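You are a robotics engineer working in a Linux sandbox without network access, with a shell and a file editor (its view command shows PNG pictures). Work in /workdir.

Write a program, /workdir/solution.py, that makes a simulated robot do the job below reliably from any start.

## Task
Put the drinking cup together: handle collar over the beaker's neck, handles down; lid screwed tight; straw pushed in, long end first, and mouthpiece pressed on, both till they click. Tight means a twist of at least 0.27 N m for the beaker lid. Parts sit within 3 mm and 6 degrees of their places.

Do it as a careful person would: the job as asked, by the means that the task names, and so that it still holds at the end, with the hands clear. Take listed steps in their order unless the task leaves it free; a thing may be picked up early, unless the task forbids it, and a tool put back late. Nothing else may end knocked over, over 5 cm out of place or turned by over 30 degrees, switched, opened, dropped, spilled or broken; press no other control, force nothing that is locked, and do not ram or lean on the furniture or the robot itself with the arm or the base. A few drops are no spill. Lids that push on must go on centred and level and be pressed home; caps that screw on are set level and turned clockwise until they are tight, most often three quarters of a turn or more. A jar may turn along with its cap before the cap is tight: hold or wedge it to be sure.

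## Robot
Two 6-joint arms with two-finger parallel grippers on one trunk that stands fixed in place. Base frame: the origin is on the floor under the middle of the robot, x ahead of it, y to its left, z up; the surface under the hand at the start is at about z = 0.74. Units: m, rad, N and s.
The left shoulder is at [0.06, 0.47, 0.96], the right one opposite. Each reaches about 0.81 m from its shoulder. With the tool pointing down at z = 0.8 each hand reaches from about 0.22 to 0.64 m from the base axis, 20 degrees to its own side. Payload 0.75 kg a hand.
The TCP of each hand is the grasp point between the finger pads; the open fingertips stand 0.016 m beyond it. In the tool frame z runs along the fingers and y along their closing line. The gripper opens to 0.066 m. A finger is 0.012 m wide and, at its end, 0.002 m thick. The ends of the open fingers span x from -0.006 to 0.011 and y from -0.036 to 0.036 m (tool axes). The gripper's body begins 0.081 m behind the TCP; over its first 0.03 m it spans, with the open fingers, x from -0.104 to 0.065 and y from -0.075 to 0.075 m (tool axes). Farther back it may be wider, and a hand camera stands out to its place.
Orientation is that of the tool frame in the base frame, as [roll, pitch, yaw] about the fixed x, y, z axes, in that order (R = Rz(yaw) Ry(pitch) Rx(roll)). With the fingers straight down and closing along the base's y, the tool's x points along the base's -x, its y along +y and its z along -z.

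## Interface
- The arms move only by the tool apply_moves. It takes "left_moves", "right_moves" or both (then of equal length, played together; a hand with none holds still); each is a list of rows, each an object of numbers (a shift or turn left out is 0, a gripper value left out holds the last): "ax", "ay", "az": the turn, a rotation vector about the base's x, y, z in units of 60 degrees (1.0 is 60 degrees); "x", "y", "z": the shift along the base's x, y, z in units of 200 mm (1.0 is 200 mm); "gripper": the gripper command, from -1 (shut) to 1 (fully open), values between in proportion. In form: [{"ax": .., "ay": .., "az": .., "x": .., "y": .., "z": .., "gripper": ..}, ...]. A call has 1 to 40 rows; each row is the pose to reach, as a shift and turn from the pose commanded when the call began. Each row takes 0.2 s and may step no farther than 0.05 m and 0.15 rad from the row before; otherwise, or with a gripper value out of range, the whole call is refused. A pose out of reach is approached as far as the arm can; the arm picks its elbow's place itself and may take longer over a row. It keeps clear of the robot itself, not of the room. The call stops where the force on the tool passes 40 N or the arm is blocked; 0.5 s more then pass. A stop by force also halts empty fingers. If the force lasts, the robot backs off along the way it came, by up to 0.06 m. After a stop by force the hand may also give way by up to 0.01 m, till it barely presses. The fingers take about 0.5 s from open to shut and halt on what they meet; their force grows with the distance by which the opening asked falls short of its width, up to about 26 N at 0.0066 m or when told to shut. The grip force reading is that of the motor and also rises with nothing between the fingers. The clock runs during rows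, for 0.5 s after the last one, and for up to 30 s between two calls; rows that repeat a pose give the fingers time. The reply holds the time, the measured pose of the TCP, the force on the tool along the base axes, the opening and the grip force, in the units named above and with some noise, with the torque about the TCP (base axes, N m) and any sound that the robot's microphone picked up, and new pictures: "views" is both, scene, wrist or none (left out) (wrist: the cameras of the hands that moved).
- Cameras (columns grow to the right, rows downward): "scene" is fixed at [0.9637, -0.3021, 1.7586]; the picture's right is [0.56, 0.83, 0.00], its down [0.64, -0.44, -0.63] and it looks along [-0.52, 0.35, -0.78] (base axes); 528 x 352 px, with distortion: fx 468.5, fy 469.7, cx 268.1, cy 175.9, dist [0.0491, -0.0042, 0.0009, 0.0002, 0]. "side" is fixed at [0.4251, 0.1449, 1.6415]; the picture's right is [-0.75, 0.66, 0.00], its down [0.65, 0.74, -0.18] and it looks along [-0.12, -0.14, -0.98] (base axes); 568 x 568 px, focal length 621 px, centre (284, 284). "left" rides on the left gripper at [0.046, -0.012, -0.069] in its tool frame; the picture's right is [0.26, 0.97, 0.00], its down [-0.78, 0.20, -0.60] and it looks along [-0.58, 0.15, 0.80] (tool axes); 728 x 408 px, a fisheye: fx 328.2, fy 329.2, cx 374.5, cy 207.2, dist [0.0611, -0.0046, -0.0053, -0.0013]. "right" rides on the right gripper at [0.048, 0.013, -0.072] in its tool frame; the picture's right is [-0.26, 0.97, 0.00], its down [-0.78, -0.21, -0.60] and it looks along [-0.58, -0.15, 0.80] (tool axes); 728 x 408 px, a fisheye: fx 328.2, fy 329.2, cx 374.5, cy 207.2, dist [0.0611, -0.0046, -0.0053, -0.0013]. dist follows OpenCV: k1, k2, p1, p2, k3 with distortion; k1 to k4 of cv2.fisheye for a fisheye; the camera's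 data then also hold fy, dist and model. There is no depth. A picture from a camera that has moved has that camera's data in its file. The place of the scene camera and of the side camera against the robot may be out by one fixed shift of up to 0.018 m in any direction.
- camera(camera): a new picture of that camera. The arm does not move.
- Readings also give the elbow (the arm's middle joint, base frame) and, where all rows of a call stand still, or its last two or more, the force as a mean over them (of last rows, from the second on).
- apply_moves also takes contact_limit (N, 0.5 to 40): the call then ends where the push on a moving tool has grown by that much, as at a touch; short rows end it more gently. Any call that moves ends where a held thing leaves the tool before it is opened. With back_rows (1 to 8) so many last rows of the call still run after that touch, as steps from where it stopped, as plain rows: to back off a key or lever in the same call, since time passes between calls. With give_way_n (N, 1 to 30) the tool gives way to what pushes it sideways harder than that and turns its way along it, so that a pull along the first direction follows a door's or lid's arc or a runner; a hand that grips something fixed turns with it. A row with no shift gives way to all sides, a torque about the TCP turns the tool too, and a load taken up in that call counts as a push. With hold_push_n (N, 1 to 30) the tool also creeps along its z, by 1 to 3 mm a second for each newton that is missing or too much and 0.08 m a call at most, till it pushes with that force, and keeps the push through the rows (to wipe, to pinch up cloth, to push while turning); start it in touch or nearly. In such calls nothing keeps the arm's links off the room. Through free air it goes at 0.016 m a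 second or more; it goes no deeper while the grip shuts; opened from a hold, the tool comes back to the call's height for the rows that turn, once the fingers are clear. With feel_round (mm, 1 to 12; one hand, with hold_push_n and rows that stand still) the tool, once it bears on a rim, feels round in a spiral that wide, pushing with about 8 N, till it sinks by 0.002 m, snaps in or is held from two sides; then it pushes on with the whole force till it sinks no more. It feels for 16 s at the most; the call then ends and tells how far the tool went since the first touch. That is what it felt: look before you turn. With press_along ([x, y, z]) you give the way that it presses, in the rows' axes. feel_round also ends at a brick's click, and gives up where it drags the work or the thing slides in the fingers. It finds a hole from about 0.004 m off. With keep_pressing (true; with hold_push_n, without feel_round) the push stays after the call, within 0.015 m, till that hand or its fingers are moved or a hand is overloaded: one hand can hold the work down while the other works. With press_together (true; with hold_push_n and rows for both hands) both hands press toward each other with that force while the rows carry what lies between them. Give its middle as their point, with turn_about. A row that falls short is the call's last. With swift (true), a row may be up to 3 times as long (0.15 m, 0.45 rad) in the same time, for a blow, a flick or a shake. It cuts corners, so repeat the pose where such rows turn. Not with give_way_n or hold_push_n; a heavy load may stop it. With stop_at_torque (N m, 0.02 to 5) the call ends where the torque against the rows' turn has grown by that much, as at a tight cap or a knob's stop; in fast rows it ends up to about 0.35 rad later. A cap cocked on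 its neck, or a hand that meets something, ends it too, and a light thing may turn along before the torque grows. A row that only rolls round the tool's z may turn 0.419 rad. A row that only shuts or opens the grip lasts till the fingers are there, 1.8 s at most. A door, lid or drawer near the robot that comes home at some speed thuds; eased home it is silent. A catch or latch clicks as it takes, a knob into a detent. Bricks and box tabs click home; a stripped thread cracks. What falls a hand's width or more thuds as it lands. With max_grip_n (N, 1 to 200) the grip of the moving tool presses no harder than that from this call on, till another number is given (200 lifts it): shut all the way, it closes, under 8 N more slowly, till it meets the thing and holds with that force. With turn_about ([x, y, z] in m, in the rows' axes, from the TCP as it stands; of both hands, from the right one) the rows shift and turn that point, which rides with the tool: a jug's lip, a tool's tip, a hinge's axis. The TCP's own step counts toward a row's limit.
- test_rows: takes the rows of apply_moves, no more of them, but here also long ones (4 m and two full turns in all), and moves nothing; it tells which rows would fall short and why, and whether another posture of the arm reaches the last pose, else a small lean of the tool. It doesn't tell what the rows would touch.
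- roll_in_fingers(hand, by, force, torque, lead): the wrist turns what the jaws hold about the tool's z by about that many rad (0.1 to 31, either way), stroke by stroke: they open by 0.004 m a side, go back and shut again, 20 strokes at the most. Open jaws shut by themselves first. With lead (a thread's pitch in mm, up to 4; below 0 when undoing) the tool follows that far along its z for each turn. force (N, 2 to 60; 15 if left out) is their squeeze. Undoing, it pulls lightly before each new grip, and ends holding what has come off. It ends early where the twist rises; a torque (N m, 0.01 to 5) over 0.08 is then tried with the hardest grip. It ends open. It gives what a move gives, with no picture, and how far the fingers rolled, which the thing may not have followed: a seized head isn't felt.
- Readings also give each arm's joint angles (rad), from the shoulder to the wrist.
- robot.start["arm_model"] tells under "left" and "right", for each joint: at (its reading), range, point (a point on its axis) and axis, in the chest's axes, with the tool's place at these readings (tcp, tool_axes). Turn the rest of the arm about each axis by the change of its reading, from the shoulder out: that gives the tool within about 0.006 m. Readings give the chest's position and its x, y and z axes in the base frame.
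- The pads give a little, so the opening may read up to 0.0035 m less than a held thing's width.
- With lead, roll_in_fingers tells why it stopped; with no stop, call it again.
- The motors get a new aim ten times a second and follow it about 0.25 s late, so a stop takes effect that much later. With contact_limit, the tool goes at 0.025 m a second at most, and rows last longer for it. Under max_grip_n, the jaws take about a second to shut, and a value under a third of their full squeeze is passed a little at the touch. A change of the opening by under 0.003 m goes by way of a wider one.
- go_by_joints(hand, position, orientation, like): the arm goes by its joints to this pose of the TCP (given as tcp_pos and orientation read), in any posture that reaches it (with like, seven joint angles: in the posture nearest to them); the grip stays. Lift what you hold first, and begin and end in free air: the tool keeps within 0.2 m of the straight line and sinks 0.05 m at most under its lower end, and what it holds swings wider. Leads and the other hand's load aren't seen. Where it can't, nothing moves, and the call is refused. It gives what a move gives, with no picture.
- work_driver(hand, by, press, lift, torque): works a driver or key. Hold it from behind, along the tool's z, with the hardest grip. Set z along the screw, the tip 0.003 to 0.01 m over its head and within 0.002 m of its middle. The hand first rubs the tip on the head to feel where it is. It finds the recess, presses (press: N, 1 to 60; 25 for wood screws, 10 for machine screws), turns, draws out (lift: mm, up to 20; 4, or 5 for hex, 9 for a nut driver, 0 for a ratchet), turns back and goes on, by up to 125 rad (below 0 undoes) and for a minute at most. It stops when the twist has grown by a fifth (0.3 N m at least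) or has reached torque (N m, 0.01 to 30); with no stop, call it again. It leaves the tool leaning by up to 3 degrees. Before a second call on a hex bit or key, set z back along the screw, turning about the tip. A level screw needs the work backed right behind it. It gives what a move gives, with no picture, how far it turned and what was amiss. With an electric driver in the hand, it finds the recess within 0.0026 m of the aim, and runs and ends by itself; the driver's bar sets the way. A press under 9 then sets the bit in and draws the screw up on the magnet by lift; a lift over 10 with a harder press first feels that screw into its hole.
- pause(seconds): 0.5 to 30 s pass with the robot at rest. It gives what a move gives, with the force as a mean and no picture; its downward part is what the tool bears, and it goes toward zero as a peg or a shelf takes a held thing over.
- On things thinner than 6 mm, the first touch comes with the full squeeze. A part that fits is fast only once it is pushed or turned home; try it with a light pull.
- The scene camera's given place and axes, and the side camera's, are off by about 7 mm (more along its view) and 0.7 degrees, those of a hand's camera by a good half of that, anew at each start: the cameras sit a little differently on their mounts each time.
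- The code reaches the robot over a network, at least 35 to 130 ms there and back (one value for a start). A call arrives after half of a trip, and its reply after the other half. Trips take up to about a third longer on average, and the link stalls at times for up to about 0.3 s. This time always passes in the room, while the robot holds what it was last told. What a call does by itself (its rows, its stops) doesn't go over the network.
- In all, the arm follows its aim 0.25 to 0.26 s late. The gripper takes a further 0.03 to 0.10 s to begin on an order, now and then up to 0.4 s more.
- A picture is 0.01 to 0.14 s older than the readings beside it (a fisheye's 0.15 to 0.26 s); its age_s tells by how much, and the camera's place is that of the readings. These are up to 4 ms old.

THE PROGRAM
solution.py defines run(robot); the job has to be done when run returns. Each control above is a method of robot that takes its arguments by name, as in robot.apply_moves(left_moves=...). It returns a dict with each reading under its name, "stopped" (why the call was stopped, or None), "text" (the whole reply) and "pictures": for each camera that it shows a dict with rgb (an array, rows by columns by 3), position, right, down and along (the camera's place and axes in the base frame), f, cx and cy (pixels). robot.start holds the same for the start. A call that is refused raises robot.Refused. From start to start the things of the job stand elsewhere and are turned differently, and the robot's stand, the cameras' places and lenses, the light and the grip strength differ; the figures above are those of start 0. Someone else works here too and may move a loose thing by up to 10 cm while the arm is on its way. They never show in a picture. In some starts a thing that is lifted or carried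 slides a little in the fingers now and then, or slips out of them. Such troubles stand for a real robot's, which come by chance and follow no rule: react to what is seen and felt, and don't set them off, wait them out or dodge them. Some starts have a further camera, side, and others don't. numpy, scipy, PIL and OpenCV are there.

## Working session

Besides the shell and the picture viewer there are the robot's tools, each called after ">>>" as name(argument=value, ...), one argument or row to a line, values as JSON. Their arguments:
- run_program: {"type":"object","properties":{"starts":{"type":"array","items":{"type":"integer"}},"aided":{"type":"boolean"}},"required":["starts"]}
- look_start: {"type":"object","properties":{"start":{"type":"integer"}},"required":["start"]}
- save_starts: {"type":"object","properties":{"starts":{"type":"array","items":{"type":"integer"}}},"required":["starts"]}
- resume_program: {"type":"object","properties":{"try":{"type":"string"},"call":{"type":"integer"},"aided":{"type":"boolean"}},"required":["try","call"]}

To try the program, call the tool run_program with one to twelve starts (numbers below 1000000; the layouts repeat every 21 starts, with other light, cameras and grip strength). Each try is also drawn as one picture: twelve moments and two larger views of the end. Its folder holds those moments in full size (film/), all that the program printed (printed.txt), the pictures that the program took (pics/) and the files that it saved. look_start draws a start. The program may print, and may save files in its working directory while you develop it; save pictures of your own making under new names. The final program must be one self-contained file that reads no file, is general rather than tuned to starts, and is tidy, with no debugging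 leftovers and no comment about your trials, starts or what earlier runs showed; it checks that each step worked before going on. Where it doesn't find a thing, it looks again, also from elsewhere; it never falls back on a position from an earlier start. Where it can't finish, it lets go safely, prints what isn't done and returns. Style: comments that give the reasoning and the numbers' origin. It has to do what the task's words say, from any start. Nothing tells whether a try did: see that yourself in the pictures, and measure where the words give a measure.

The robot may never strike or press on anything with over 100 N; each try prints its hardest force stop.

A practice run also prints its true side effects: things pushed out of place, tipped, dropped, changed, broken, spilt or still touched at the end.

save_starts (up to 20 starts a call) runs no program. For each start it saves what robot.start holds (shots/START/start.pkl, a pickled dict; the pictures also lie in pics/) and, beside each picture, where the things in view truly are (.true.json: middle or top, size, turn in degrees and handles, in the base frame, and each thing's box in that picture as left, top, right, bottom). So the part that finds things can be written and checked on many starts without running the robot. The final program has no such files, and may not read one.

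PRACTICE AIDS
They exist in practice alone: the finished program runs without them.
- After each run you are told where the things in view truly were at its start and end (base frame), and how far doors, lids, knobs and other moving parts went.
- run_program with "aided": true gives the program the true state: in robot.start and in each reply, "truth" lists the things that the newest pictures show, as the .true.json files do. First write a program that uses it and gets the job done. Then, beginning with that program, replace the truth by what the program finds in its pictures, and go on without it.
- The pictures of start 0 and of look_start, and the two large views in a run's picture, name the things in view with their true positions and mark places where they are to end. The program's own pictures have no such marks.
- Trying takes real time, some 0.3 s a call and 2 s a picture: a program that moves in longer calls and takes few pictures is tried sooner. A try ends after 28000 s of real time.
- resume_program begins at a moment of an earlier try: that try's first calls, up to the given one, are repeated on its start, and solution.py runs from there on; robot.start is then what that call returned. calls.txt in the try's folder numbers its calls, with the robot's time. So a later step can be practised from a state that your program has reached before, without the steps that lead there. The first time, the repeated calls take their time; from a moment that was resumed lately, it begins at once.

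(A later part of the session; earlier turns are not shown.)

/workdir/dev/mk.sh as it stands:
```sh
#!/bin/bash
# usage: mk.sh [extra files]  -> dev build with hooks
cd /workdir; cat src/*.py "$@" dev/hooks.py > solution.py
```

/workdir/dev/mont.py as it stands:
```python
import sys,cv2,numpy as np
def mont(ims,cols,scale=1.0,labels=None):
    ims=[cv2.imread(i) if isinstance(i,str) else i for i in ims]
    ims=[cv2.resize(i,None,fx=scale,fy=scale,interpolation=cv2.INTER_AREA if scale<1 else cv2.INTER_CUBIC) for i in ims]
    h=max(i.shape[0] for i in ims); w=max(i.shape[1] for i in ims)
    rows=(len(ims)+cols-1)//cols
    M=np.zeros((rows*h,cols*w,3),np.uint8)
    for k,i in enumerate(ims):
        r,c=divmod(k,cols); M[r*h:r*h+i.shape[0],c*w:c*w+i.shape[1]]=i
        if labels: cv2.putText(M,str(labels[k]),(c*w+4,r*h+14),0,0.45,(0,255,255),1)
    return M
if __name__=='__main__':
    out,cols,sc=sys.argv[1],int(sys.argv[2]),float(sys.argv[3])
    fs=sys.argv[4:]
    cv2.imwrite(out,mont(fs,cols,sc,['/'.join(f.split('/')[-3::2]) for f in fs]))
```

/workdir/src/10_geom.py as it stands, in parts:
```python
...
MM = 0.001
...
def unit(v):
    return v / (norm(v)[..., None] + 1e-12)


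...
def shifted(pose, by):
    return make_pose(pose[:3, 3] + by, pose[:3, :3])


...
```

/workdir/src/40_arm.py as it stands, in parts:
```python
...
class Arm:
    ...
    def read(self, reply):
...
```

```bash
        for place in itertools.chain(last, self.hints(name), everywhere):
            for arm in sorted(self.arms, key=lambda arm: arm.side * place[1]):
                if not self.world.riders(arm.name) and arm.side * place[1] < 0.15:
                    self.view(arm, place)
                if name not in self.world.missing:
                    return
        raise Setback(f"the {name} is nowhere to be seen")

    def grip(self, name, arm, grasp, start):
        """Closes the jaws on a thing, looking again and again on the way, as it may be moved."""
        world = self.world
        planned = world.pose(name)
        facing = inverse(planned) @ start

        def target():
            world.look(arm)
            change = difference(planned, world.pose(name))
            if name not in world.seen or norm(change[:3]) > 25 * MM or norm(change[3:]) > 15 * DEG:
                world.missing |= {name} - world.seen
                raise Setback(f"the {name} isn't where it was")
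            return tool_for(world.pose(name) @ facing, grasp)

        self.travel(arm, shifted(tool_for(start, grasp), LIFT * EZ))
        if abs(arm.gap - grasp.opening) > 2 * MM:
            arm.jaws(grasp.opening)
        arm.move(shifted(target(), 25 * MM * EZ), 8 * MM)
        tool = target()
        arm.settle(shifted(tool, 19 * MM * EZ), tolerance=min((grasp.opening - grasp.width) / 6, 1.5 * MM))
        if arm.move(tool, 5 * MM) > BLOCKED + 1 * MM:
            raise Setback(f"the fingers didn't get round the {name}")
        arm.settle(target(), tolerance=1.2 * MM, tries=3)
        arm.jaws(0)
        # The pads give by up to 3.5 mm; a wider part next to the place aimed at will do as well.
        if not grasp.width - 4.5 * MM < arm.gap < grasp.width + 10 * MM:
            arm.jaws(grasp.opening)
            raise Setback(f"the jaws missed the {name}")
        self.grasp = grasp

    def take(self, name, chosen):
        world, arm = self.world, chosen.arm
        self.grip(name, arm, chosen.grasp, chosen.start)
        pads = 8 * MM * EZ - carry(inverse(arm.pose()), world.place(name))
        world.put(name, world.pose(name), arm.name, spread(1.5 * MM, 2.5 * DEG, lever=pads))
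        arm.move(shifted(arm.pose(), (LIFT - 5 * MM) * EZ), 6 * MM)
        self.look_holding(name, arm)

    def look_holding(self, name, *arms):
        arm = self.world.arms[self.world.parents[name]]
        self.world.look(*arms)
        if name in self.world.missing or self.world.parents[name] != arm.name:
            raise Setback(f"the {name} isn't in the fingers as it was")

    def held_as(self, name):
        """The limits on a plan for a thing that is in a hand already."""
        grasp = copy.copy(self.grasp)
        grasp.tool = inverse(self.world.poses[name])
        return {"arms": [self.world.arms[self.world.parents[name]]], "grasps": [grasp]}

    def let_go(self, arm):
        arm.play([arm.slack()])
        arm.jaws(self.grasp.opening)
        arm.move(arm.raised(arm.pose(), arm.pose()[2, 3] + LIFT - 5 * MM), 8 * MM)

    def set_down(self, name, goal):
        """Puts what a hand holds on the table, about as `goal` has it."""
        world, arm = self.world, self.world.arms[self.world.parents[name]]
        self.travel(arm, shifted(goal, 30 * MM * EZ) @ inverse(world.poses[name]))
        self.look_holding(name, arm)
        tool = goal @ inverse(world.poses[name])
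        arm.settle(shifted(tool, 12 * MM * EZ), tolerance=3 * MM)
        arm.move(shifted(tool, -2 * MM * EZ), 3 * MM)  # A little too deep, to be sure that it stands.
        world.put(name, goal, None, on_table(3 * MM, 3 * DEG))
        self.let_go(arm)
        world.look(arm)


E
cat > src/70_job.py <<'E'
# ---------------------------------------------------------------------------------------------
# The job
# ---------------------------------------------------------------------------------------------

# The twist (N m) to be read at the wrist: the 0.27 asked for, the joint's own friction of about
# 0.03, and three times the reading's noise.
TIGHT = 0.42
AWKWARD = 6  # A plan that costs more has a joint near its end or under a centimetre of room.


class Job(Hands):
    def __init__(self, robot):
        super().__init__(robot)
        self.fast = set()  # Parts that were felt to be tight or heard to click.

    def begin(self):
        for arm in self.arms:
            self.calibrate(arm)
        views = [(arm, self.view(arm, (x, -y * arm.side)), arm.joints) for arm in self.arms for x, y in SURVEY[1:3]]
        self.world.clutter = find_clutter(self.world, views)

    def on_cup(self, name, slack):
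        """Whether a part is centred and level on the cup, at most `slack` over its seat."""
        if self.world.parents.get(name) != "beaker" or name in self.world.missing:
            return False
        pose = self.world.poses[name]
        middle = carry(pose, 100 * MM * EZ if name == "straw" else MOUTH[name])
        return norm(middle[:2]) < 2.8 * MM and lean(pose) < 5 * DEG and -3 * MM < pose[2, 3] - SEAT[name] < slack

    def undone(self):
        return [name for name in SEAT if not (self.on_cup(name, 2.5 * MM) and (name == "collar" or name in self.fast))]

    def advance(self):
        """Does the next thing that the state of the parts calls for."""
        world, name = self.world, self.undone()[0]
        in_hand = [held for arm in self.arms for held in world.riders(arm.name)]
        source = world.parents.get(name, "holder" if name in IN_HOLDER else None)
        lost = [thing for thing in ("beaker", source, name) if thing in world.missing]
        if lost:
            self.find(lost[0])
        elif in_hand:
            self.deliver(in_hand[0], in_hand[0] == name)
        elif "lid" not in self.fast and not self.well_placed():
            self.move_beaker()
        elif name != "collar" and self.on_cup(name, ENTRY[name] - SEAT[name] - 2 * MM):
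            self.screw() if name == "lid" else self.press_again(name)
        else:
            self.fetch(name)

    def well_placed(self):
        """Whether a hand can turn the lid from straight above, and the handles have room."""
        place = self.world.place("beaker")
        return (min(screwing_strain(arm, place) for arm in self.arms) < 1
                and elbow_room(self.world, "beaker", place) > 55 * MM)

    def beaker_goals(self):
        return [pose for spot in free_spots(self.world, "beaker")[:3] for pose in all_round(resting("beaker", spot))]

    def move_beaker(self):
        chosen = plan(self.world, "beaker", self.world.pose("beaker"), self.beaker_goals())
        if chosen.arm is None:
            raise Setback("no hand can take the beaker")
        self.take("beaker", chosen)

    def fetch(self, name):
        self.fast.discard(name)
        chosen = plan(self.world, name, self.world.pose(name))
        if chosen.cost > AWKWARD:
            stopover = plan_stopover(self.world, name, self.world.pose(name))
            chosen = stopover if stopover.cost < chosen.cost else chosen
        if chosen.arm is None:
            self.world.missing.add(name)  # Its pose may be misjudged.
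            raise Setback(f"no hand can take the {name} as it lies")
        self.take(name, chosen)

    def deliver(self, name, its_turn):
        """Fits the part that is in a hand, or sets it down if it can't be fitted as it is held."""
        world, held = self.world, self.held_as(name)
        chosen = plan(world, name, None, **held) if its_turn else Plan()
        if chosen.cost < 2 * AWKWARD:
            self.fit(name, chosen.arm, chosen.goal)
            return
        if name == "beaker":
            chosen = plan(world, name, None, self.beaker_goals(), **held)
        else:
            chosen = plan_stopover(world, name, None, **held)
        if chosen.arm is None:
            raise Setback(f"there is nowhere to put the {name}")
        self.set_down(name, chosen.goal)

    def over_cup(self, name, height):
        """The tool's pose that has the part upright on the cup's axis, its underside at `height`."""
        part, cup = self.world.pose(name), self.world.pose("beaker")
        goal = make_pose(carry(cup, height * EZ), turn_onto(part[:3, 2], EZ) @ part[:3, :3])
        # The straw and the mouthpiece go into what is there, even if that is a little off the axis.
        below = {"straw": "lid", "mouthpiece": "straw"}.get(name, "beaker")
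        goal[:2, 3] = carry(self.world.pose(below), HEIGHT[below] * EZ)[:2]
        return goal @ inverse(self.world.poses[name])

    def look_at_cup(self, name):
        before = self.world.place("beaker")
        self.look_holding(name, *self.arms)
        if "beaker" in self.world.missing or norm(self.world.place("beaker") - before) > 20 * MM:
            raise Setback("the cup isn't where it was")

    def fit(self, name, arm, goal):
        """Lines a part up over the cup, with the other hand watching from the side, and lowers it."""
        world = self.world
        seat = goal @ inverse(world.poses[name])
        above = shifted(seat, (ENTRY[name] - SEAT[name] + 20 * MM) * EZ)
        # From a little short of the cup the hand's own camera sees it too, past the part.
        short = shifted(above, 60 * MM * unit(above[:3, 0] * [1, 1, 0]))
        self.travel(arm, short if arm.strain(short) < arm.strain(above) + 1 else above)
        self.watch(self.other(arm), carry(goal, MOUTH[name] + (ENTRY[name] - SEAT[name]) * EZ), [seat, above, short])
        self.look_at_cup(name)
        arm.move(self.over_cup(name, ENTRY[name] + 18 * MM))
        arm.heard = ""
        for _ in range(4):
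            if self.enter(name, arm):
                break
            arm.move(self.over_cup(name, ENTRY[name] + 10 * MM), 5 * MM)
        else:
            raise Setback(f"the {name} won't go on")
        # The lid comes to rest on its thread, up to 5 mm over its seat.
        arm.move(self.over_cup(name, SEAT[name] + (3 * MM if name == "lid" else 0)), 4 * MM)
        if name in IN_HOLDER:
            self.press(name, arm)
        self.leave(name, arm, world.pose(name))

    def enter(self, name, arm):
        """Tries to start a part on its way; the arm's softness keeps a miss down to a few newtons."""
        world = self.world
        for look in range(4):
            self.look_at_cup(name)
            tool, mouth = self.over_cup(name, ENTRY[name] + 6 * MM), carry(world.poses[name], MOUTH[name])
            miss = carry(tool, mouth) - carry(arm.pose(), mouth)
            if look and norm(miss[:2]) < 0.6 * MM and lean(world.pose(name)) < 1.5 * DEG:
                break
            arm.settle(tool, mouth)
        depth = 7 * MM if name in ("lid", "mouthpiece") else 11 * MM
        arm.move(self.over_cup(name, ENTRY[name] - depth), 2.5 * MM)
        world.loosen(name, 2)
        world.loosen("beaker", 2)
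        self.look_at_cup(name)
        mouth = carry(world.pose(name), MOUTH[name]) - MOUTH[name] - world.place("beaker")
        return mouth[2] < ENTRY[name] - depth / 2 and norm(mouth[:2]) < 3 * MM and lean(world.pose(name)) < 6 * DEG

    def press(self, name, arm):
        """Presses harder step by step until the part clicks."""
        for aim in [arm.pressing(force) for force in (3, 6, 9, 12, 15, 18)]:
            if not ("snap" in arm.heard or "click" in arm.heard):
                arm.play([(arm.aim + aim) / 2, aim])
        if "snap" in arm.heard or "click" in arm.heard:
            self.fast.add(name)
        arm.play([arm.slack()])

    def press_again(self, name):
        """For a part that has found its place but hasn't clicked."""
        chosen = plan(self.world, name, self.world.pose(name))
        if chosen.arm is None:
            raise Setback(f"no hand can press the {name} home")
        self.grip(name, chosen.arm, chosen.grasp, chosen.start)
        chosen.arm.heard = ""
        self.press(name, chosen.arm)
        self.leave(name, chosen.arm, self.world.pose(name))

    def leave(self, name, arm, pose):
        """Lets go of a part on the cup and looks where it has come to rest."""
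        lever = 100 * MM * EZ if name == "straw" else MOUTH[name]
        self.world.put(name, pose, "beaker", spread(2 * MM, 2 * DEG, lever=lever))
        self.world.loosen("beaker", 3)
        self.let_go(arm)
        self.world.look(*self.arms)

    def screw(self):
        """One stroke on the lid, of up to five sixths of a turn."""
        world = self.world
        arm = min(self.arms, key=lambda arm: screwing_strain(arm, world.place("lid")))
        joints = arm.joints_for(arm.down(world.place("lid") + SCREWING.tool[:3, 3]))
        if joints is None:
            raise Setback("no hand can turn the lid")
        joints[5] = -2.7 * arm.side  # The wrist, wound back.
        tool = arm.pose_at(joints)
        self.travel(arm, shifted(tool, LIFT * EZ))
        self.watch(self.other(arm), world.place("lid"), all_round(tool, 12) + [arm.pose()])
        self.grip("lid", arm, SCREWING, tool @ inverse(SCREWING.tool))
        tight = self.stroke(arm)
        self.leave("lid", arm, world.pose("lid"))
        # A lid that jams askew or rubs on something gives a twist too, but stays high.
        if tight and self.on_cup("lid", 1.5 * MM):
            self.fast.add("lid")

    def stroke(self, arm):
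        """Turns the wrist clockwise till it reads TIGHT or is at its end.

        Pressing the cup on the table holds it: its foot grips with 0.03 N m for each newton. The
        twist read is what passes through the thread, so a cup that turns along can't fake it."""
        light, hard = arm.pressing(17), arm.pressing(28)
        arm.play(np.linspace(arm.aim, light, 4)[1:])
        roll, stiff_steps = light[5], 0
        while roll * arm.side < 2.55:
            stiff_steps += arm.torque[2] > 0.17
            roll += (0.07 if arm.torque[2] > 0.17 else 0.3) * arm.side
            # Two short steps take a held cup from snug to tight; if they don't, it slips.
            arm.play([np.r_[(hard if stiff_steps > 3 else light)[:5], roll]])
            if arm.torque[2] > TIGHT:
                arm.play([arm.aim] * 2)
                if arm.torque[2] > TIGHT - 0.05:
                    return True
        return False

    def recover(self):
        """After a setback: stops pressing, notes what has dropped and lifts the hands clear."""
        for arm in self.arms:
            arm.swing()
            for name in self.world.riders(arm.name):
                if arm.gap < 3 * MM:
                    self.world.put(name, resting(name, self.world.place(name), tip=RESTS[name][0]), None, on_table(0.01, 0.1))
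                    self.world.missing.add(name)
            if not self.world.riders(arm.name) and arm.reply[arm.name + "_grip_force"] > 3:
                arm.jaws(min(arm.gap + 24 * MM, OPEN))
            if arm.pose()[2, 3] < TABLE + 0.16:
                arm.move(arm.raised(arm.pose(), arm.pose()[2, 3] + 30 * MM), 8 * MM)

    def inspect(self):
        """Looks at the whole cup from both sides, with the hands off it."""
        top = self.world.place("beaker") + 0.1 * EZ
        for arm in sorted(self.arms, key=lambda arm: norm(arm.pose()[:3, 3] - top)):
            self.watch(arm, top, [self.other(arm).pose()])
        for name in SEAT:
            self.world.loosen(name, 5)
        self.world.look(*self.arms)


def run(robot):
    job = Job(robot)
    job.begin()
    for _ in range(40):
        try:
            if not job.undone():
                job.inspect()
            if not job.undone():
                break
            job.advance()
        except (Setback, robot.Refused) as setback:
            print("Setback:", setback)
            job.recover()
    for arm in job.arms:
        job.park(arm)
    print("Not done:", job.undone())
E
cat >> dev/hooks.py <<'E'
def tr(n):
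    t = _S['truth'].get(TN[n]); return t and f"{n[:3]}{np.rint(np.array(t['centre'][:2]) * 1e3)} y{t['yaw']:.0f} t{t['tilt']} z{t['foot_top_z'][0]*1e3-740:.0f}" + ('' if t['n'] >= _S['n'] - 1 else 'OLD')
def _trace(cls, *names):
    for nm in names:
        def mk(f, nm):
            def g(self, *a, **k):
                d = [x if isinstance(x, str) else x.name if isinstance(x, Arm) else f'{x.arm.name} c{x.cost:.1f} p{180-lean(x.grasp.tool)/DEG:.0f} w{x.grasp.width*1e3:.0f}' if isinstance(x, Plan) else '' for x in a]
                dbg('>', nm, *d); r = f(self, *a, **k)
                if nm in ('enter', 'stroke', 'watch') and (nm != 'watch' or not r): dbg('<', nm, r, *([a[0].torque[2]] if nm == 'stroke' else [tr(a[0])] if nm == 'enter' else []))
                if nm == 'leave': dbg('< leave', self.world.poses[a[0]][:3, 3] * 1e3, lean(self.world.poses[a[0]]) / DEG, tr(a[0]), tr('beaker'))
                if nm == 'press': dbg('< press', a[1].heard)
                if nm == 'take': dbg('< take gap', a[1].arm.gap * 1e3, 'lean', lean(self.world.pose(a[0])) / DEG)
                if nm == 'inspect': dbg('< inspect', *[f'{n[:3]}{self.world.poses[n][:3, 3] * 1e3}{lean(self.world.poses[n]) / DEG:.1f}' for n in SEAT])
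                return r
            return g
        setattr(cls, nm, mk(getattr(cls, nm), nm))
_trace(Job, 'find', 'take', 'set_down', 'fit', 'enter', 'press', 'press_again', 'leave', 'screw', 'stroke', 'recover', 'inspect', 'watch', 'park')
_fm = find_mount
def find_mount(p, g):
    m, sh = _fm(p, g); dbg('mount', sh, difference(p[0].mount, m) * 1e3); return m, sh
if 'find_clutter' not in globals():
    def find_clutter(world, views):
        cl = []
        for t in _S['all'].values():
            if t['name'] in ('tumbler', 'travel mug', 'foam ball'):
                h = {'tumbler': 92, 'travel mug': 175, 'foam ball': 62}[t['name']]; r = 30 if 'ball' in t['name'] else 41
                cl.append(thinned(np.vstack(lathe([(r, 0), (r, h), (11, h)]))) + [*t['centre'][:2], TABLE])
        return np.vstack(cl)
E
sed -i "s/for t in rep.get('truth') or \[\]: _S\['truth'\]\[t\['name'\]\] = dict(t, n=_S\['n'\])/for t in rep.get('truth') or []: _S['truth'][t['name']] = _S.setdefault('all', {})[t['name'], str(t.get('centre'))] = dict(t, n=_S['n'])/" dev/hooks.py
cat > dev/sum.sh <<'E'
#!/bin/bash
# step summary of a run
grep -vE ' look |> (watch|park|enter|stroke|leave|press|recover)|stops so far|mount' /workdir/runs/$1/log.txt | cut -c1-${2:-130}
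E
chmod +x dev/sum.sh; sed -i 's/range(40):/range(16):/' src/70_job.py; dev/mk.sh; python3 -c "import ast;ast.parse(open('solution.py').read())"; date
```

```text
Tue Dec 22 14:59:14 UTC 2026
```

>>> run_program(
  starts=[0],
  aided=true,
)

```text
start 0: the program ran to its end; ended at 179 s after 153 calls; force stops 0; side effects: dc handles is still touched; picture: runs/013_start0/film.png
truly, at the start (base frame, m): drinking beaker middle [0.392, 0.052, 0.789], turned -74.0 degrees; handle collar middle [0.559, 0.17, 0.771], turned -169.0 degrees; beaker lid middle [0.4, 0.181, 0.753], turned -23.0 degrees; valve straw middle [0.468, -0.081, 0.808], turned -61.0 degrees; mouthpiece middle [0.49, -0.119, 0.778], turned -61.0 degrees; foam ball middle [0.476, -0.201, 0.772], turned -87.0 degrees; straw holder middle [0.479, -0.1, 0.756], turned -61.0 degrees; second target rod middle [0.552, -0.196, 0.774], turned to -0.0 degrees (shut 0.0, open 8.0); lid middle [0.58, 0.33, 0.9], turned -60.0 degrees; tumbler middle [0.445, 0.33, 0.786], turned -90.0 degrees; travel mug middle [0.58, 0.33, 0.816], turned -60.0 degrees; foam ball middle [0.641, -0.087, 0.772], turned -83.0 degrees; foam ball middle [0.508, -0.392, 0.773], turned -75.0 degrees; fifth target rod middle [0.567, -0.377, 0.774], turned to 0.0 degrees (shut 0.0, open 8.0); first target rod middle [0.701, -0.08, 0.774], turned to -0.0 degrees (shut 0.0, open 8.0)
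truly, at the end (base frame, m): drinking beaker middle [0.396, 0.035, 0.789], turned -60.0 degrees; handle collar middle [0.347, 0.269, 1.0], turned 144.0 degrees; beaker lid middle [0.4, 0.181, 0.753], turned -23.0 degrees; valve straw middle [0.468, -0.081, 0.808], turned -61.0 degrees; mouthpiece middle [0.49, -0.119, 0.778], turned -61.0 degrees; tumbler middle [0.445, 0.33, 0.786], turned -90.0 degrees; lid middle [0.58, 0.33, 0.9], turned -60.0 degrees; foam ball middle [0.476, -0.201, 0.772], turned -87.0 degrees; foam ball middle [0.508, -0.392, 0.773], turned -75.0 degrees; wooden peg middle [0.43, 0.5, 0.77], turned -90.0 degrees; travel mug middle [0.58, 0.33, 0.816], turned -60.0 degrees; second target rod middle [0.552, -0.196, 0.774], turned to -0.0 degrees (shut 0.0, open 8.0); fifth target rod middle [0.567, -0.377, 0.774], turned to 0.0 degrees (shut 0.0, open 8.0); straw holder middle [0.479, -0.1, 0.756], turned -61.0 degrees; wooden peg middle [0.43, 0.57, 0.77], turned -90.0 degrees; wooden peg middle [0.564, 0.482, 0.776], turned -90.0 degrees
truly, parts that move: second target rod turns from 0 (shut) to 8 (open) degrees: -0 at the start, -0 to -0 on the way, -0 at the end; fifth target rod turns from 0 (shut) to 8 (open) degrees: 0 at the start, 0 to 0 on the way, 0 at the end; first target rod turns from 0 (shut) to 8 (open) degrees: -0 at the start, -0 to -0 on the way, -0 at the end; seventh target button slides from 0 (shut) to 3 (open) mm: -0 at the start, -0 to -0 on the way, -0 at the end; fourth target rod turns from 0 (shut) to 8 (open) degrees: 0 at the start, 0 to 0 on the way, 0 at the end
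```

```bash
cd /workdir; dev/sum.sh 013_start0 | head -70
```

```text
[22 23s] > take collar left c0.1 p0 w22
[33 35s] < take gap 21.00 lean 0.31
[33 35s] > fit collar left 
[42 44s] PRINT Setback: the cup isn't where it was
[46 51s] > find beaker
[49 54s] > fit collar left 
[58 64s] PRINT Setback: the cup isn't where it was
[61 69s] > find beaker
[64 72s] > fit collar left 
[73 82s] PRINT Setback: the cup isn't where it was
[76 87s] > find beaker
[79 90s] > fit collar left 
[88 100s] PRINT Setback: the cup isn't where it was
[91 105s] > find beaker
[94 108s] > fit collar left 
[103 118s] PRINT Setback: the cup isn't where it was
[106 123s] > find beaker
[109 126s] > fit collar left 
[118 136s] PRINT Setback: the cup isn't where it was
[121 140s] > find beaker
[124 144s] > fit collar left 
[133 153s] PRINT Setback: the cup isn't where it was
[136 158s] > find beaker
[139 161s] > fit collar left 
[148 170s] PRINT Setback: the cup isn't where it was
[153 179s] PRINT Not done: ['collar', 'lid', 'straw', 'mouthpiece']
```

```bash
cd /workdir/runs/013_start0; head -32 log.txt | cut -c1-170;  python3 ../../dev/mont.py /tmp/m.png 2 1.0 ov/0016_left.jpg ov/0018_left.jpg ov/0042_left.jpg ov/0042_right.jpg
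```

```text
[7 5s] mount 0.84 [11.4 1.4 -11.4 -0.4 5.7 7.1]
[7 5s] look l bea 101/101[-5 1 0] col 127/129[-2 -3 0] lid 82/82[-3 1 0] MISSING {'holder'} 0.7s
[14 14s] mount 0.70 [-1.9 -4.5 0.1 -7.8 -6.8 7.8]
[14 14s] look r bea 39/39[-3 1 0] col 37/38[-2 0 0] hol 55/56[-5 1 -4] str 50/58[-5 1 0] mou 23/25[-6 1 0] 0.5s
[14 14s] > watch left 
[16 18s] look l bea 105/105[-4 2 0] col 200/203[-2 1 0] hol 57/57[-5 1 -4] str 0/1[-5 1 0] 0.2s
[16 18s] > watch left 
[18 19s] look l bea 70/71[-4 1 0] col 157/160[-4 2 0] lid 93/97[-6 2 0] 0.2s
[18 19s] > watch right 
[20 21s] look r bea 76/76[-3 2 0] col 122/125[-4 3 0] lid 6/7[-6 3 0] hol 100/101[-3 2 -4] str 82/86[-3 2 0] mou 26/38[-3 2 0] 0.4s
[20 21s] > watch right 
[22 23s] look r bea 7/7[-3 1 0] hol 25/25[-3 2 -4] mou 16/20[-3 2 0] 0.2s
[22 23s] > take collar left c0.1 p0 w22
[25 26s] look l col 326/327[-4 2 0] 0.2s
[27 28s] look l col 372/372[-4 2 0] 0.1s
[30 31s] look l col 397/398[-4 2 0] 0.2s
[33 35s] look l col 239/242[-4 3 -1] 0.2s
[33 35s] < take gap 21.00 lean 0.31
[33 35s] > fit collar left 
[36 41s] > watch right 
[39 42s] look lr bea 151/151[-3 1 0] col 288/300[-4 1 1] lid 171/173[-5 2 0] hol 99/99[-3 2 -4] str 145/154[-3 2 0] mou 38/46[-4 2 0] 0.5s
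[40 44s] > enter collar left
[42 44s] look lr col 336/368[-4 3 1] lid 178/180[-5 2 0] hol 97/97[-3 3 -4] str 152/160[-3 2 0] mou 39/47[-3 2 0] MISSING {'beaker'} 1.2s
[42 44s] PRINT Setback: the cup isn't where it was
[42 44s] > recover
[46 51s] > find beaker
[46 51s] > watch right 
[46 51s] > park left
[49 54s] look r bea 108/108[-3 2 0] lid 73/73[-4 2 0] hol 56/56[-2 3 -4] str 40/48[-2 3 0] mou 23/28[-3 3 0] 0.4s
[49 54s] > fit collar left 
[49 54s] > park right
[52 60s] > watch right 
```

View /tmp/m.png

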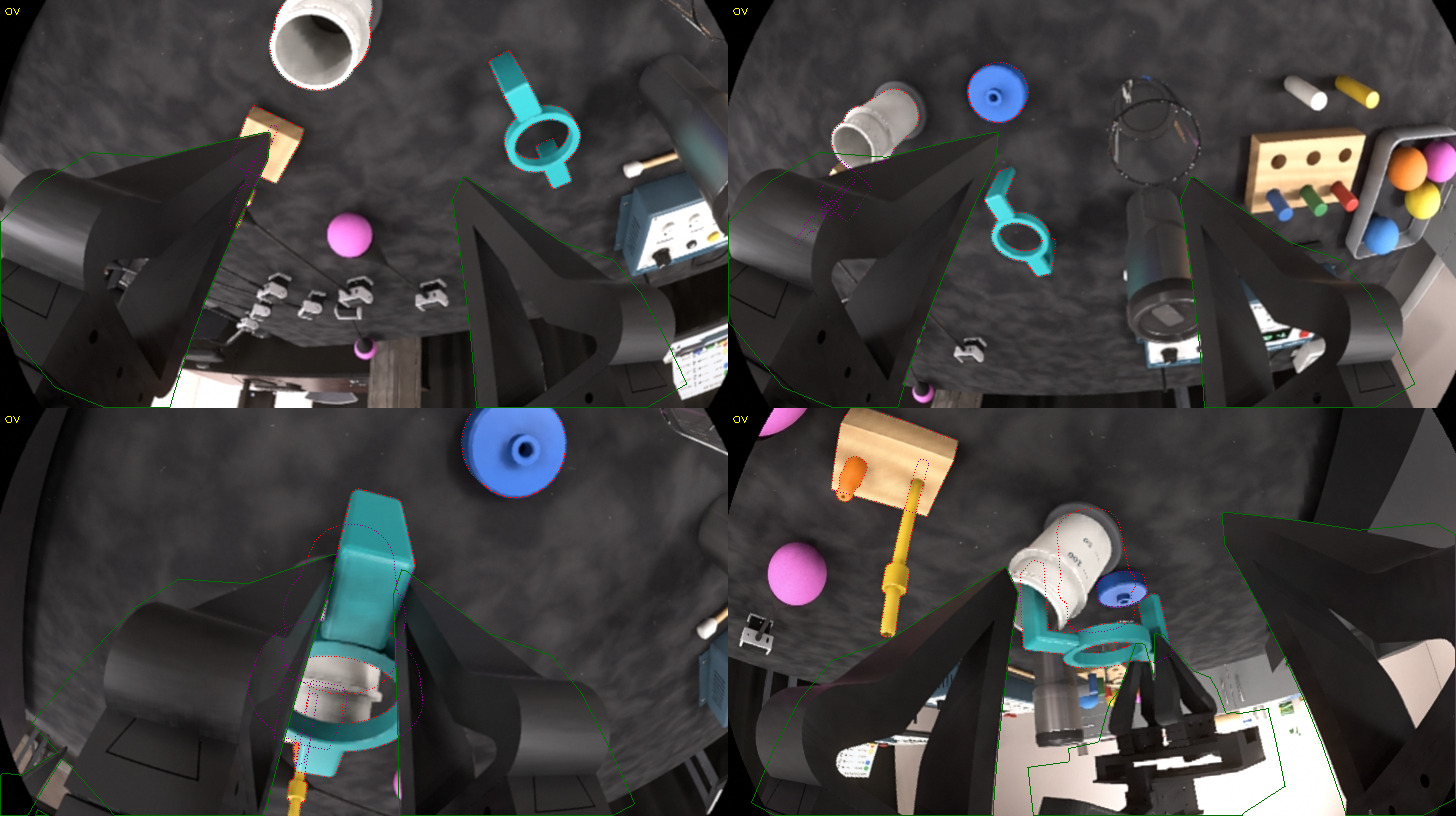

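```bash
cd /workdir && python3 - <<'E'
p='src/70_job.py'; s=open(p).read()
s=s.replace('''        # From a little short of the cup the hand's own camera sees it too, past the part.
        short = shifted(above, 60 * MM * unit(above[:3, 0] * [1, 1, 0]))
''','''        # With the long straw, the hand's own camera sees the cup only from a little short of it.
        short = shifted(above, 60 * MM * unit(above[:3, 0] * [1, 1, 0])) if name == "straw" else above
''')
open(p,'w').write(s)
E
dev/mk.sh
```

```text
(no output)
```

>>> run_program(
  starts=[0,1,12],
  aided=true,
)

```text
start 0: the program ran to its end; ended at 348 s after 327 calls; force stops 0; side effects: none; picture: runs/014_start0/film.png
truly, at the start (base frame, m): drinking beaker middle [0.392, 0.052, 0.789], turned -74.0 degrees; handle collar middle [0.559, 0.17, 0.771], turned -169.0 degrees; beaker lid middle [0.4, 0.181, 0.753], turned -23.0 degrees; valve straw middle [0.468, -0.081, 0.808], turned -61.0 degrees; mouthpiece middle [0.49, -0.119, 0.778], turned -61.0 degrees; foam ball middle [0.476, -0.201, 0.772], turned -87.0 degrees; straw holder middle [0.479, -0.1, 0.756], turned -61.0 degrees; second target rod middle [0.552, -0.196, 0.774], turned to -0.0 degrees (shut 0.0, open 8.0); lid middle [0.58, 0.33, 0.9], turned -60.0 degrees; tumbler middle [0.445, 0.33, 0.786], turned -90.0 degrees; travel mug middle [0.58, 0.33, 0.816], turned -60.0 degrees; foam ball middle [0.641, -0.087, 0.772], turned -83.0 degrees; foam ball middle [0.508, -0.392, 0.773], turned -75.0 degrees; fifth target rod middle [0.567, -0.377, 0.774], turned to 0.0 degrees (shut 0.0, open 8.0); first target rod middle [0.701, -0.08, 0.774], turned to -0.0 degrees (shut 0.0, open 8.0)
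truly, at the end (base frame, m): drinking beaker middle [0.39, 0.054, 0.789], turned -80.0 degrees; handle collar middle [0.389, 0.054, 0.793], turned 114.0 degrees; beaker lid middle [0.39, 0.054, 0.837], turned 49.0 degrees; valve straw middle [0.39, 0.054, 0.824], turned -46.0 degrees; mouthpiece middle [0.39, 0.054, 0.893], turned 50.0 degrees; tumbler middle [0.445, 0.33, 0.786], turned -90.0 degrees; lid middle [0.58, 0.33, 0.9], turned -60.0 degrees; foam ball middle [0.476, -0.201, 0.772], turned -87.0 degrees; foam ball middle [0.508, -0.392, 0.773], turned -75.0 degrees; wooden peg middle [0.43, 0.5, 0.77], turned -90.0 degrees; travel mug middle [0.58, 0.33, 0.816], turned -60.0 degrees; second target rod middle [0.552, -0.196, 0.774], turned to -0.0 degrees (shut 0.0, open 8.0); fifth target rod middle [0.567, -0.377, 0.774], turned to 0.0 degrees (shut 0.0, open 8.0); straw holder middle [0.479, -0.1, 0.756], turned -60.0 degrees; wooden peg middle [0.43, 0.57, 0.77], turned -90.0 degrees; wooden peg middle [0.564, 0.482, 0.776], turned -90.0 degrees
truly, parts that move: second target rod turns from 0 (shut) to 8 (open) degrees: -0 at the start, -0 to -0 on the way, -0 at the end; fifth target rod turns from 0 (shut) to 8 (open) degrees: 0 at the start, 0 to 0 on the way, 0 at the end; first target rod turns from 0 (shut) to 8 (open) degrees: -0 at the start, -0 to -0 on the way, -0 at the end; seventh target button slides from 0 (shut) to 3 (open) mm: -0 at the start, -0 to -0 on the way, -0 at the end; fourth target rod turns from 0 (shut) to 8 (open) degrees: 0 at the start, 0 to 0 on the way, 0 at the end; second servo bracket turns from -1 (shut) to 90 (open) degrees: -1.2 at the start, -1.2 to -1.2 on the way, -1.2 at the end; fifth servo bracket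 turns from -1 (shut) to 90 (open) degrees: -1.4 at the start, -1.4 to -1.4 on the way, -1.4 at the end

start 1: the program ran to its end; ended at 330 s after 314 calls; force stops 0; side effects: none; picture: runs/014_start1/film.png
truly, at the start (base frame, m): drinking beaker middle [0.394, -0.024, 0.789], turned 155.0 degrees; handle collar middle [0.527, 0.006, 0.771], turned 115.0 degrees; beaker lid middle [0.385, 0.087, 0.753], turned 100.0 degrees; valve straw middle [0.375, -0.126, 0.808], turned -110.0 degrees; mouthpiece middle [0.36, -0.168, 0.778], turned -110.0 degrees; straw holder middle [0.367, -0.147, 0.756], turned -110.0 degrees; tumbler middle [0.445, 0.23, 0.786], turned -90.0 degrees; foam ball middle [0.476, -0.301, 0.772], turned -87.0 degrees; lid middle [0.58, 0.23, 0.9], turned -60.0 degrees; second target rod middle [0.552, -0.296, 0.774], turned to -0.0 degrees (shut 0.0, open 8.0); travel mug middle [0.58, 0.23, 0.816], turned -60.0 degrees; foam ball middle [0.641, -0.187, 0.772], turned -83.0 degrees; wooden peg middle [0.43, 0.4, 0.77], turned -90.0 degrees; first target rod middle [0.701, -0.18, 0.774], turned to -0.0 degrees (shut 0.0, open 8.0); foam ball middle [0.508, -0.492, 0.773], turned -75.0 degrees; wooden peg middle [0.564, 0.382, 0.776], turned -90.0 degrees
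truly, at the end (base frame, m): drinking beaker middle [0.391, -0.027, 0.789], turned 150.0 degrees; handle collar middle [0.392, -0.027, 0.793], turned 120.0 degrees; beaker lid middle [0.391, -0.027, 0.837], turned -101.0 degrees; valve straw middle [0.391, -0.027, 0.824], turned -111.0 degrees; mouthpiece middle [0.391, -0.027, 0.893], turned -178.0 degrees; tumbler middle [0.445, 0.23, 0.786], turned -90.0 degrees; wooden peg middle [0.43, 0.4, 0.77], turned -90.0 degrees; foam ball middle [0.476, -0.301, 0.772], turned -87.0 degrees; straw holder middle [0.367, -0.148, 0.756], turned -110.0 degrees; lid middle [0.58, 0.23, 0.9], turned -60.0 degrees; wooden peg middle [0.43, 0.47, 0.77], turned -90.0 degrees; second target rod middle [0.552, -0.296, 0.774], turned to -0.0 degrees (shut 0.0, open 8.0); travel mug middle [0.58, 0.23, 0.816], turned -60.0 degrees; wooden peg middle [0.564, 0.382, 0.776], turned -90.0 degrees; foam ball middle [0.508, -0.492, 0.773], turned -75.0 degrees; peg board middle [0.54, 0.43, 0.753], turned -90.0 degrees
truly, parts that move: second target rod turns from 0 (shut) to 8 (open) degrees: -0 at the start, -0 to -0 on the way, -0 at the end; first target rod turns from 0 (shut) to 8 (open) degrees: -0 at the start, -0 to -0 on the way, -0 at the end; fifth target rod turns from 0 (shut) to 8 (open) degrees: 0 at the start, 0 to 0 on the way, 0 at the end; seventh target button slides from 0 (shut) to 3 (open) mm: -0 at the start, -0 to -0 on the way, -0 at the end

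start 12: the program ran to its end; ended at 439 s after 398 calls; force stops 0; side effects: dc mouth is still touched; picture: runs/014_start12/film.png
truly, at the start (base frame, m): drinking beaker middle [0.394, 0.027, 0.789], turned -105.0 degrees; handle collar middle [0.568, 0.071, 0.771], turned 25.0 degrees; beaker lid middle [0.414, 0.181, 0.753], turned -31.0 degrees; valve straw middle [0.496, -0.07, 0.808], turned -94.0 degrees; mouthpiece middle [0.493, -0.114, 0.778], turned -94.0 degrees; foam ball middle [0.476, -0.201, 0.772], turned -87.0 degrees; straw holder middle [0.494, -0.092, 0.756], turned -94.0 degrees; tumbler middle [0.445, 0.33, 0.786], turned -90.0 degrees; lid middle [0.58, 0.33, 0.9], turned -60.0 degrees; second target rod middle [0.552, -0.196, 0.774], turned to -0.0 degrees (shut 0.0, open 8.0); travel mug middle [0.58, 0.33, 0.816], turned -60.0 degrees; foam ball middle [0.641, -0.087, 0.772], turned -83.0 degrees; foam ball middle [0.508, -0.392, 0.773], turned -75.0 degrees; fifth target rod middle [0.567, -0.377, 0.774], turned to 0.0 degrees (shut 0.0, open 8.0); wooden peg middle [0.43, 0.5, 0.77], turned -90.0 degrees
truly, at the end (base frame, m): drinking beaker middle [0.3, 0.301, 0.909], turned -89.0 degrees; handle collar middle [0.3, 0.302, 0.913], turned 65.0 degrees; beaker lid middle [0.3, 0.3, 0.957], turned 135.0 degrees; valve straw middle [0.3, 0.301, 0.944], turned -60.0 degrees; mouthpiece middle [0.3, 0.3, 1.013], turned 17.0 degrees; tumbler middle [0.445, 0.33, 0.786], turned -90.0 degrees; lid middle [0.58, 0.33, 0.9], turned -60.0 degrees; foam ball middle [0.476, -0.201, 0.772], turned -87.0 degrees; foam ball middle [0.508, -0.392, 0.773], turned -75.0 degrees; wooden peg middle [0.43, 0.5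, 0.77], turned -90.0 degrees; travel mug middle [0.58, 0.33, 0.816], turned -60.0 degrees; second target rod middle [0.552, -0.196, 0.774], turned to -0.0 degrees (shut 0.0, open 8.0); fifth target rod middle [0.567, -0.377, 0.774], turned to 0.0 degrees (shut 0.0, open 8.0); wooden peg middle [0.43, 0.57, 0.77], turned -90.0 degrees; straw holder middle [0.494, -0.092, 0.756], turned -93.0 degrees; wooden peg middle [0.564, 0.482, 0.776], turned -90.0 degrees
truly, parts that move: second target rod turns from 0 (shut) to 8 (open) degrees: -0 at the start, -0 to -0 on the way, -0 at the end; fifth target rod turns from 0 (shut) to 8 (open) degrees: 0 at the start, 0 to 0 on the way, 0 at the end; first target rod turns from 0 (shut) to 8 (open) degrees: -0 at the start, -0 to -0 on the way, -0 at the end; first servo bracket turns from -2 (shut) to 90 (open) degrees: -1.6 at the start, -1.6 to -1.6 on the way, -1.6 at the end; fourth target rod turns from 0 (shut) to 8 (open) degrees: 0 at the start, 0 to 0 on the way, 0 at the end; sixth target rod turns from 0 (shut) to 8 (open) degrees: 0 at the start, 0 to 0 on the way, 0 at the end; fifth servo bracket turns from -1 (shut) to 90 (open) degrees: -1.4 at the start, -1.4 to -1.4 on the way, -1.4 at the end; second servo bracket turns from -1 (shut) to 90 (open) degrees: -1.2 at the start, -1.2 to -1.2 on the way, -1.2 at the end
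```

```bash
cd /workdir; for s in 0 1 12; do echo == $s; dev/sum.sh 014_start$s | head -45; done
```

```text
== 0
[22 23s] > take collar left c0.1 p0 w22
[33 35s] < take gap 20.90 lean 0.19
[33 35s] > fit collar left 
[51 52s] < enter True col[393. 52.] y121 t1 z36
[57 58s] < leave [-0.1 0.2 22.8] 0.13 col[392. 52.] y121 t0 z22 bea[392. 52.] y-74 t0 z0
[57 58s] > take lid left c0.1 p0 w62
[62 64s] PRINT Setback: the lid isn't where it was
[66 70s] > find beaker
[68 71s] > take lid left c0.4 p15 w62
[85 90s] < take gap 60.90 lean 0.11
[85 90s] > fit lid left 
[106 108s] < enter True lid[392. 52.] y-119 t0 z91
[112 114s] < leave [0.4 0.2 88.4] 0.21 lid[393. 51.] y-119 t0 z89 bea[393. 51.] y-75 t0 z0
[112 114s] > screw
[150 160s] < stroke False 0.04
[155 164s] < leave [0.3 0.4 85.9] 0.43 lid[391. 52.] y-66 t0 z86 bea[391. 52.] y-76 t0 z0
[155 164s] > screw
[189 207s] < stroke True 0.44
[194 211s] < leave [0.5 -0. 84.4] 0.66 lid[390. 54.] y49 t0 z84 bea[390. 54.] y-80 t0 z0
[194 211s] > take straw right c1.0 p30 w8
[207 228s] < take gap 6.60 lean 0.57
[207 228s] > fit straw right 
[246 262s] < enter True str[390. 54.] y-47 t1 z98
[248 268s]   TEXT apply_moves heard: snap
[249 269s] < press heard: snap
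[254 273s] < leave [0.2 0.2 18.5] 0.25 str[390. 54.] y-46 t0 z18 bea[390. 54.] y-80 t0 z0
[254 273s] > take mouthpiece right c0.8 p20 w15
[269 291s] < take gap 13.70 lean 1.34
[269 291s] > fit mouthpiece right 
[309 327s] < enter True mou[390. 53.] y50 t1 z141
[313 332s]   TEXT apply_moves heard: snap
[314 333s] < press heard: snap
[319 337s] < leave [0.5 0.1 137.5] 0.14 mou[390. 54.] y50 t0 z138 bea[390. 54.] y-80 t0 z0
[319 337s] > inspect
[325 344s] < inspect col[-0.6 -0.1 23.1]0.2 lid[-0. 0.1 83.8]0.4 str[0.8 -0.4 18.4]0.5 mou[-0.1 -0.2 138.4]0.1
[327 348s] PRINT Not done: []
== 1
[22 24s] > take collar left c0.3 p15 w22
[33 36s] < take gap 21.20 lean 0.41
[33 36s] > fit collar left 
[53 54s] < enter True col[392. -22.] y124 t0 z32
[59 60s] < leave [-0.6 0.6 22.8] 0.22 col[393. -24.] y124 t0 z22 bea[394. -24.] y155 t0 z0
[59 60s] > take lid left c0.1 p15 w62
[72 75s] < take gap 59.60 lean 0.51
[72 75s] > fit lid left 
[115 114s] < enter True lid[393. -25.] y89 t0 z90
[121 120s] < leave [0.2 0.4 88.2] 0.22 lid[394. -25.] y89 t0 z89 bea[394. -25.] y154 t0 z0
[121 120s] > screw
[158 164s] < stroke False 0.07
[163 168s] < leave [-0.2 0. 85.9] 0.28 lid[392. -26.] y140 t0 z86 bea[392. -26.] y152 t0 z0
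[163 168s] > screw
[197 211s] < stroke True 0.48
[202 215s] < leave [-0.4 0.3 84.6] 0.89 lid[392. -26.] y-101 t0 z84 bea[392. -26.] y150 t0 z0
[202 215s] > take straw right c0.4 p10 w8
[215 230s] < take gap 6.50 lean 0.60
[215 230s] > fit straw right 
[241 253s] < enter True str[392. -26.] y-111 t0 z101
[243 259s]   TEXT apply_moves heard: snap
[244 260s] < press heard: snap
[249 264s] < leave [0.8 0.3 17.4] 0.47 str[391. -27.] y-111 t0 z18 bea[391. -27.] y150 t0 z0
[249 264s] > take mouthpiece right c0.2 p10 w15
[262 279s] < take gap 13.30 lean 0.59
[262 279s] > fit mouthpiece right 
[296 309s] < enter True mou[391. -28.] y-178 t1 z141
[300 313s]   TEXT apply_moves heard: snap
[301 314s] < press heard: snap
[306 318s] < leave [0.5 -0.5 137.8] 0.19 mou[391. -27.] y-178 t0 z138 bea[391. -27.] y150 t0 z0
[306 318s] > inspect
[312 326s] < inspect col[0.6 0.4 22.7]0.2 lid[0.1 0.3 83.7]0.3 str[0.3 0.4 18.4]0.2 mou[0.2 -0. 138.6]0.4
[314 330s] PRINT Not done: []
== 12
[22 24s] > take collar left c0.6 p30 w39
[34 41s] < take gap 39.00 lean 0.24
[34 41s] > set_down collar 
[44 56s] > take collar right c0.1 p0 w22
[56 69s] < take gap 21.00 lean 0.24
[56 69s] > fit collar right 
[72 86s] < enter True col[394. 25.] y50 t1 z33
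[78 93s] < leave [0.4 -0.4 22.8] 0.13 col[395. 26.] y50 t0 z22 bea[394. 27.] y-105 t0 z0
[78 93s] > take lid left c0.1 p0 w62
[92 110s] < take gap 61.00 lean 0.81
[92 110s] > fit lid left 
[116 131s] < enter True lid[394. 27.] y-56 t1 z89
[122 136s] < leave [-0.2 -0. 88.6] 0.43 lid[395. 28.] y-56 t0 z89 bea[395. 28.] y-105 t0 z0
[122 136s] > screw
[153 175s] < stroke False 0.07
[158 179s] < leave [-0. 0.2 86.2] 0.53 lid[394. 28.] y-5 t0 z86 bea[394. 28.] y-106 t0 z0
[158 179s] > screw
[192 222s] < stroke True 0.39
[197 226s] < leave [0.4 0.3 84.2] 0.34 lid[393. 29.] y117 t0 z84 bea[393. 29.] y-108 t0 z0
[197 226s] > take straw right c1.0 p30 w8
[213 245s] < take gap 6.40 lean 0.80
[213 245s] > fit straw right 
[253 281s] < enter True str[392. 29.] y-78 t1 z98
[255 287s]   TEXT apply_moves heard: snap
[256 288s] < press heard: snap
[261 292s] < leave [-0.1 1.6 18.9] 0.64 str[393. 28.] y-78 t0 z18 bea[393. 28.] y-108 t0 z0
[261 292s] > take mouthpiece right c0.5 p20 w15
[275 310s] < take gap 13.70 lean 2.19
[275 310s] > fit mouthpiece right 
[315 346s] < enter True mou[392. 28.] y-2 t2 z142
[319 351s]   TEXT apply_moves heard: snap
[320 352s] < press heard: snap
[325 356s] < leave [0.4 0.3 137. ] 0.44 mou[392. 28.] y-1 t0 z138 bea[392. 28.] y-108 t0 z0
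[325 356s] > take mouthpiece left c0.1 p10 w15
[341 375s] < take gap 13.90 lean 1.50
[341 375s] > find beaker
[358 395s] PRINT Setback: the beaker is nowhere to be seen
[360 398s] > find beaker
[376 415s] PRINT Setback: the beaker is nowhere to be seen
[378 417s] > find beaker
[394 434s] PRINT Setback: the beaker is nowhere to be seen
[398 438s] PRINT Not done: ['collar', 'lid', 'straw', 'mouthpiece']
```

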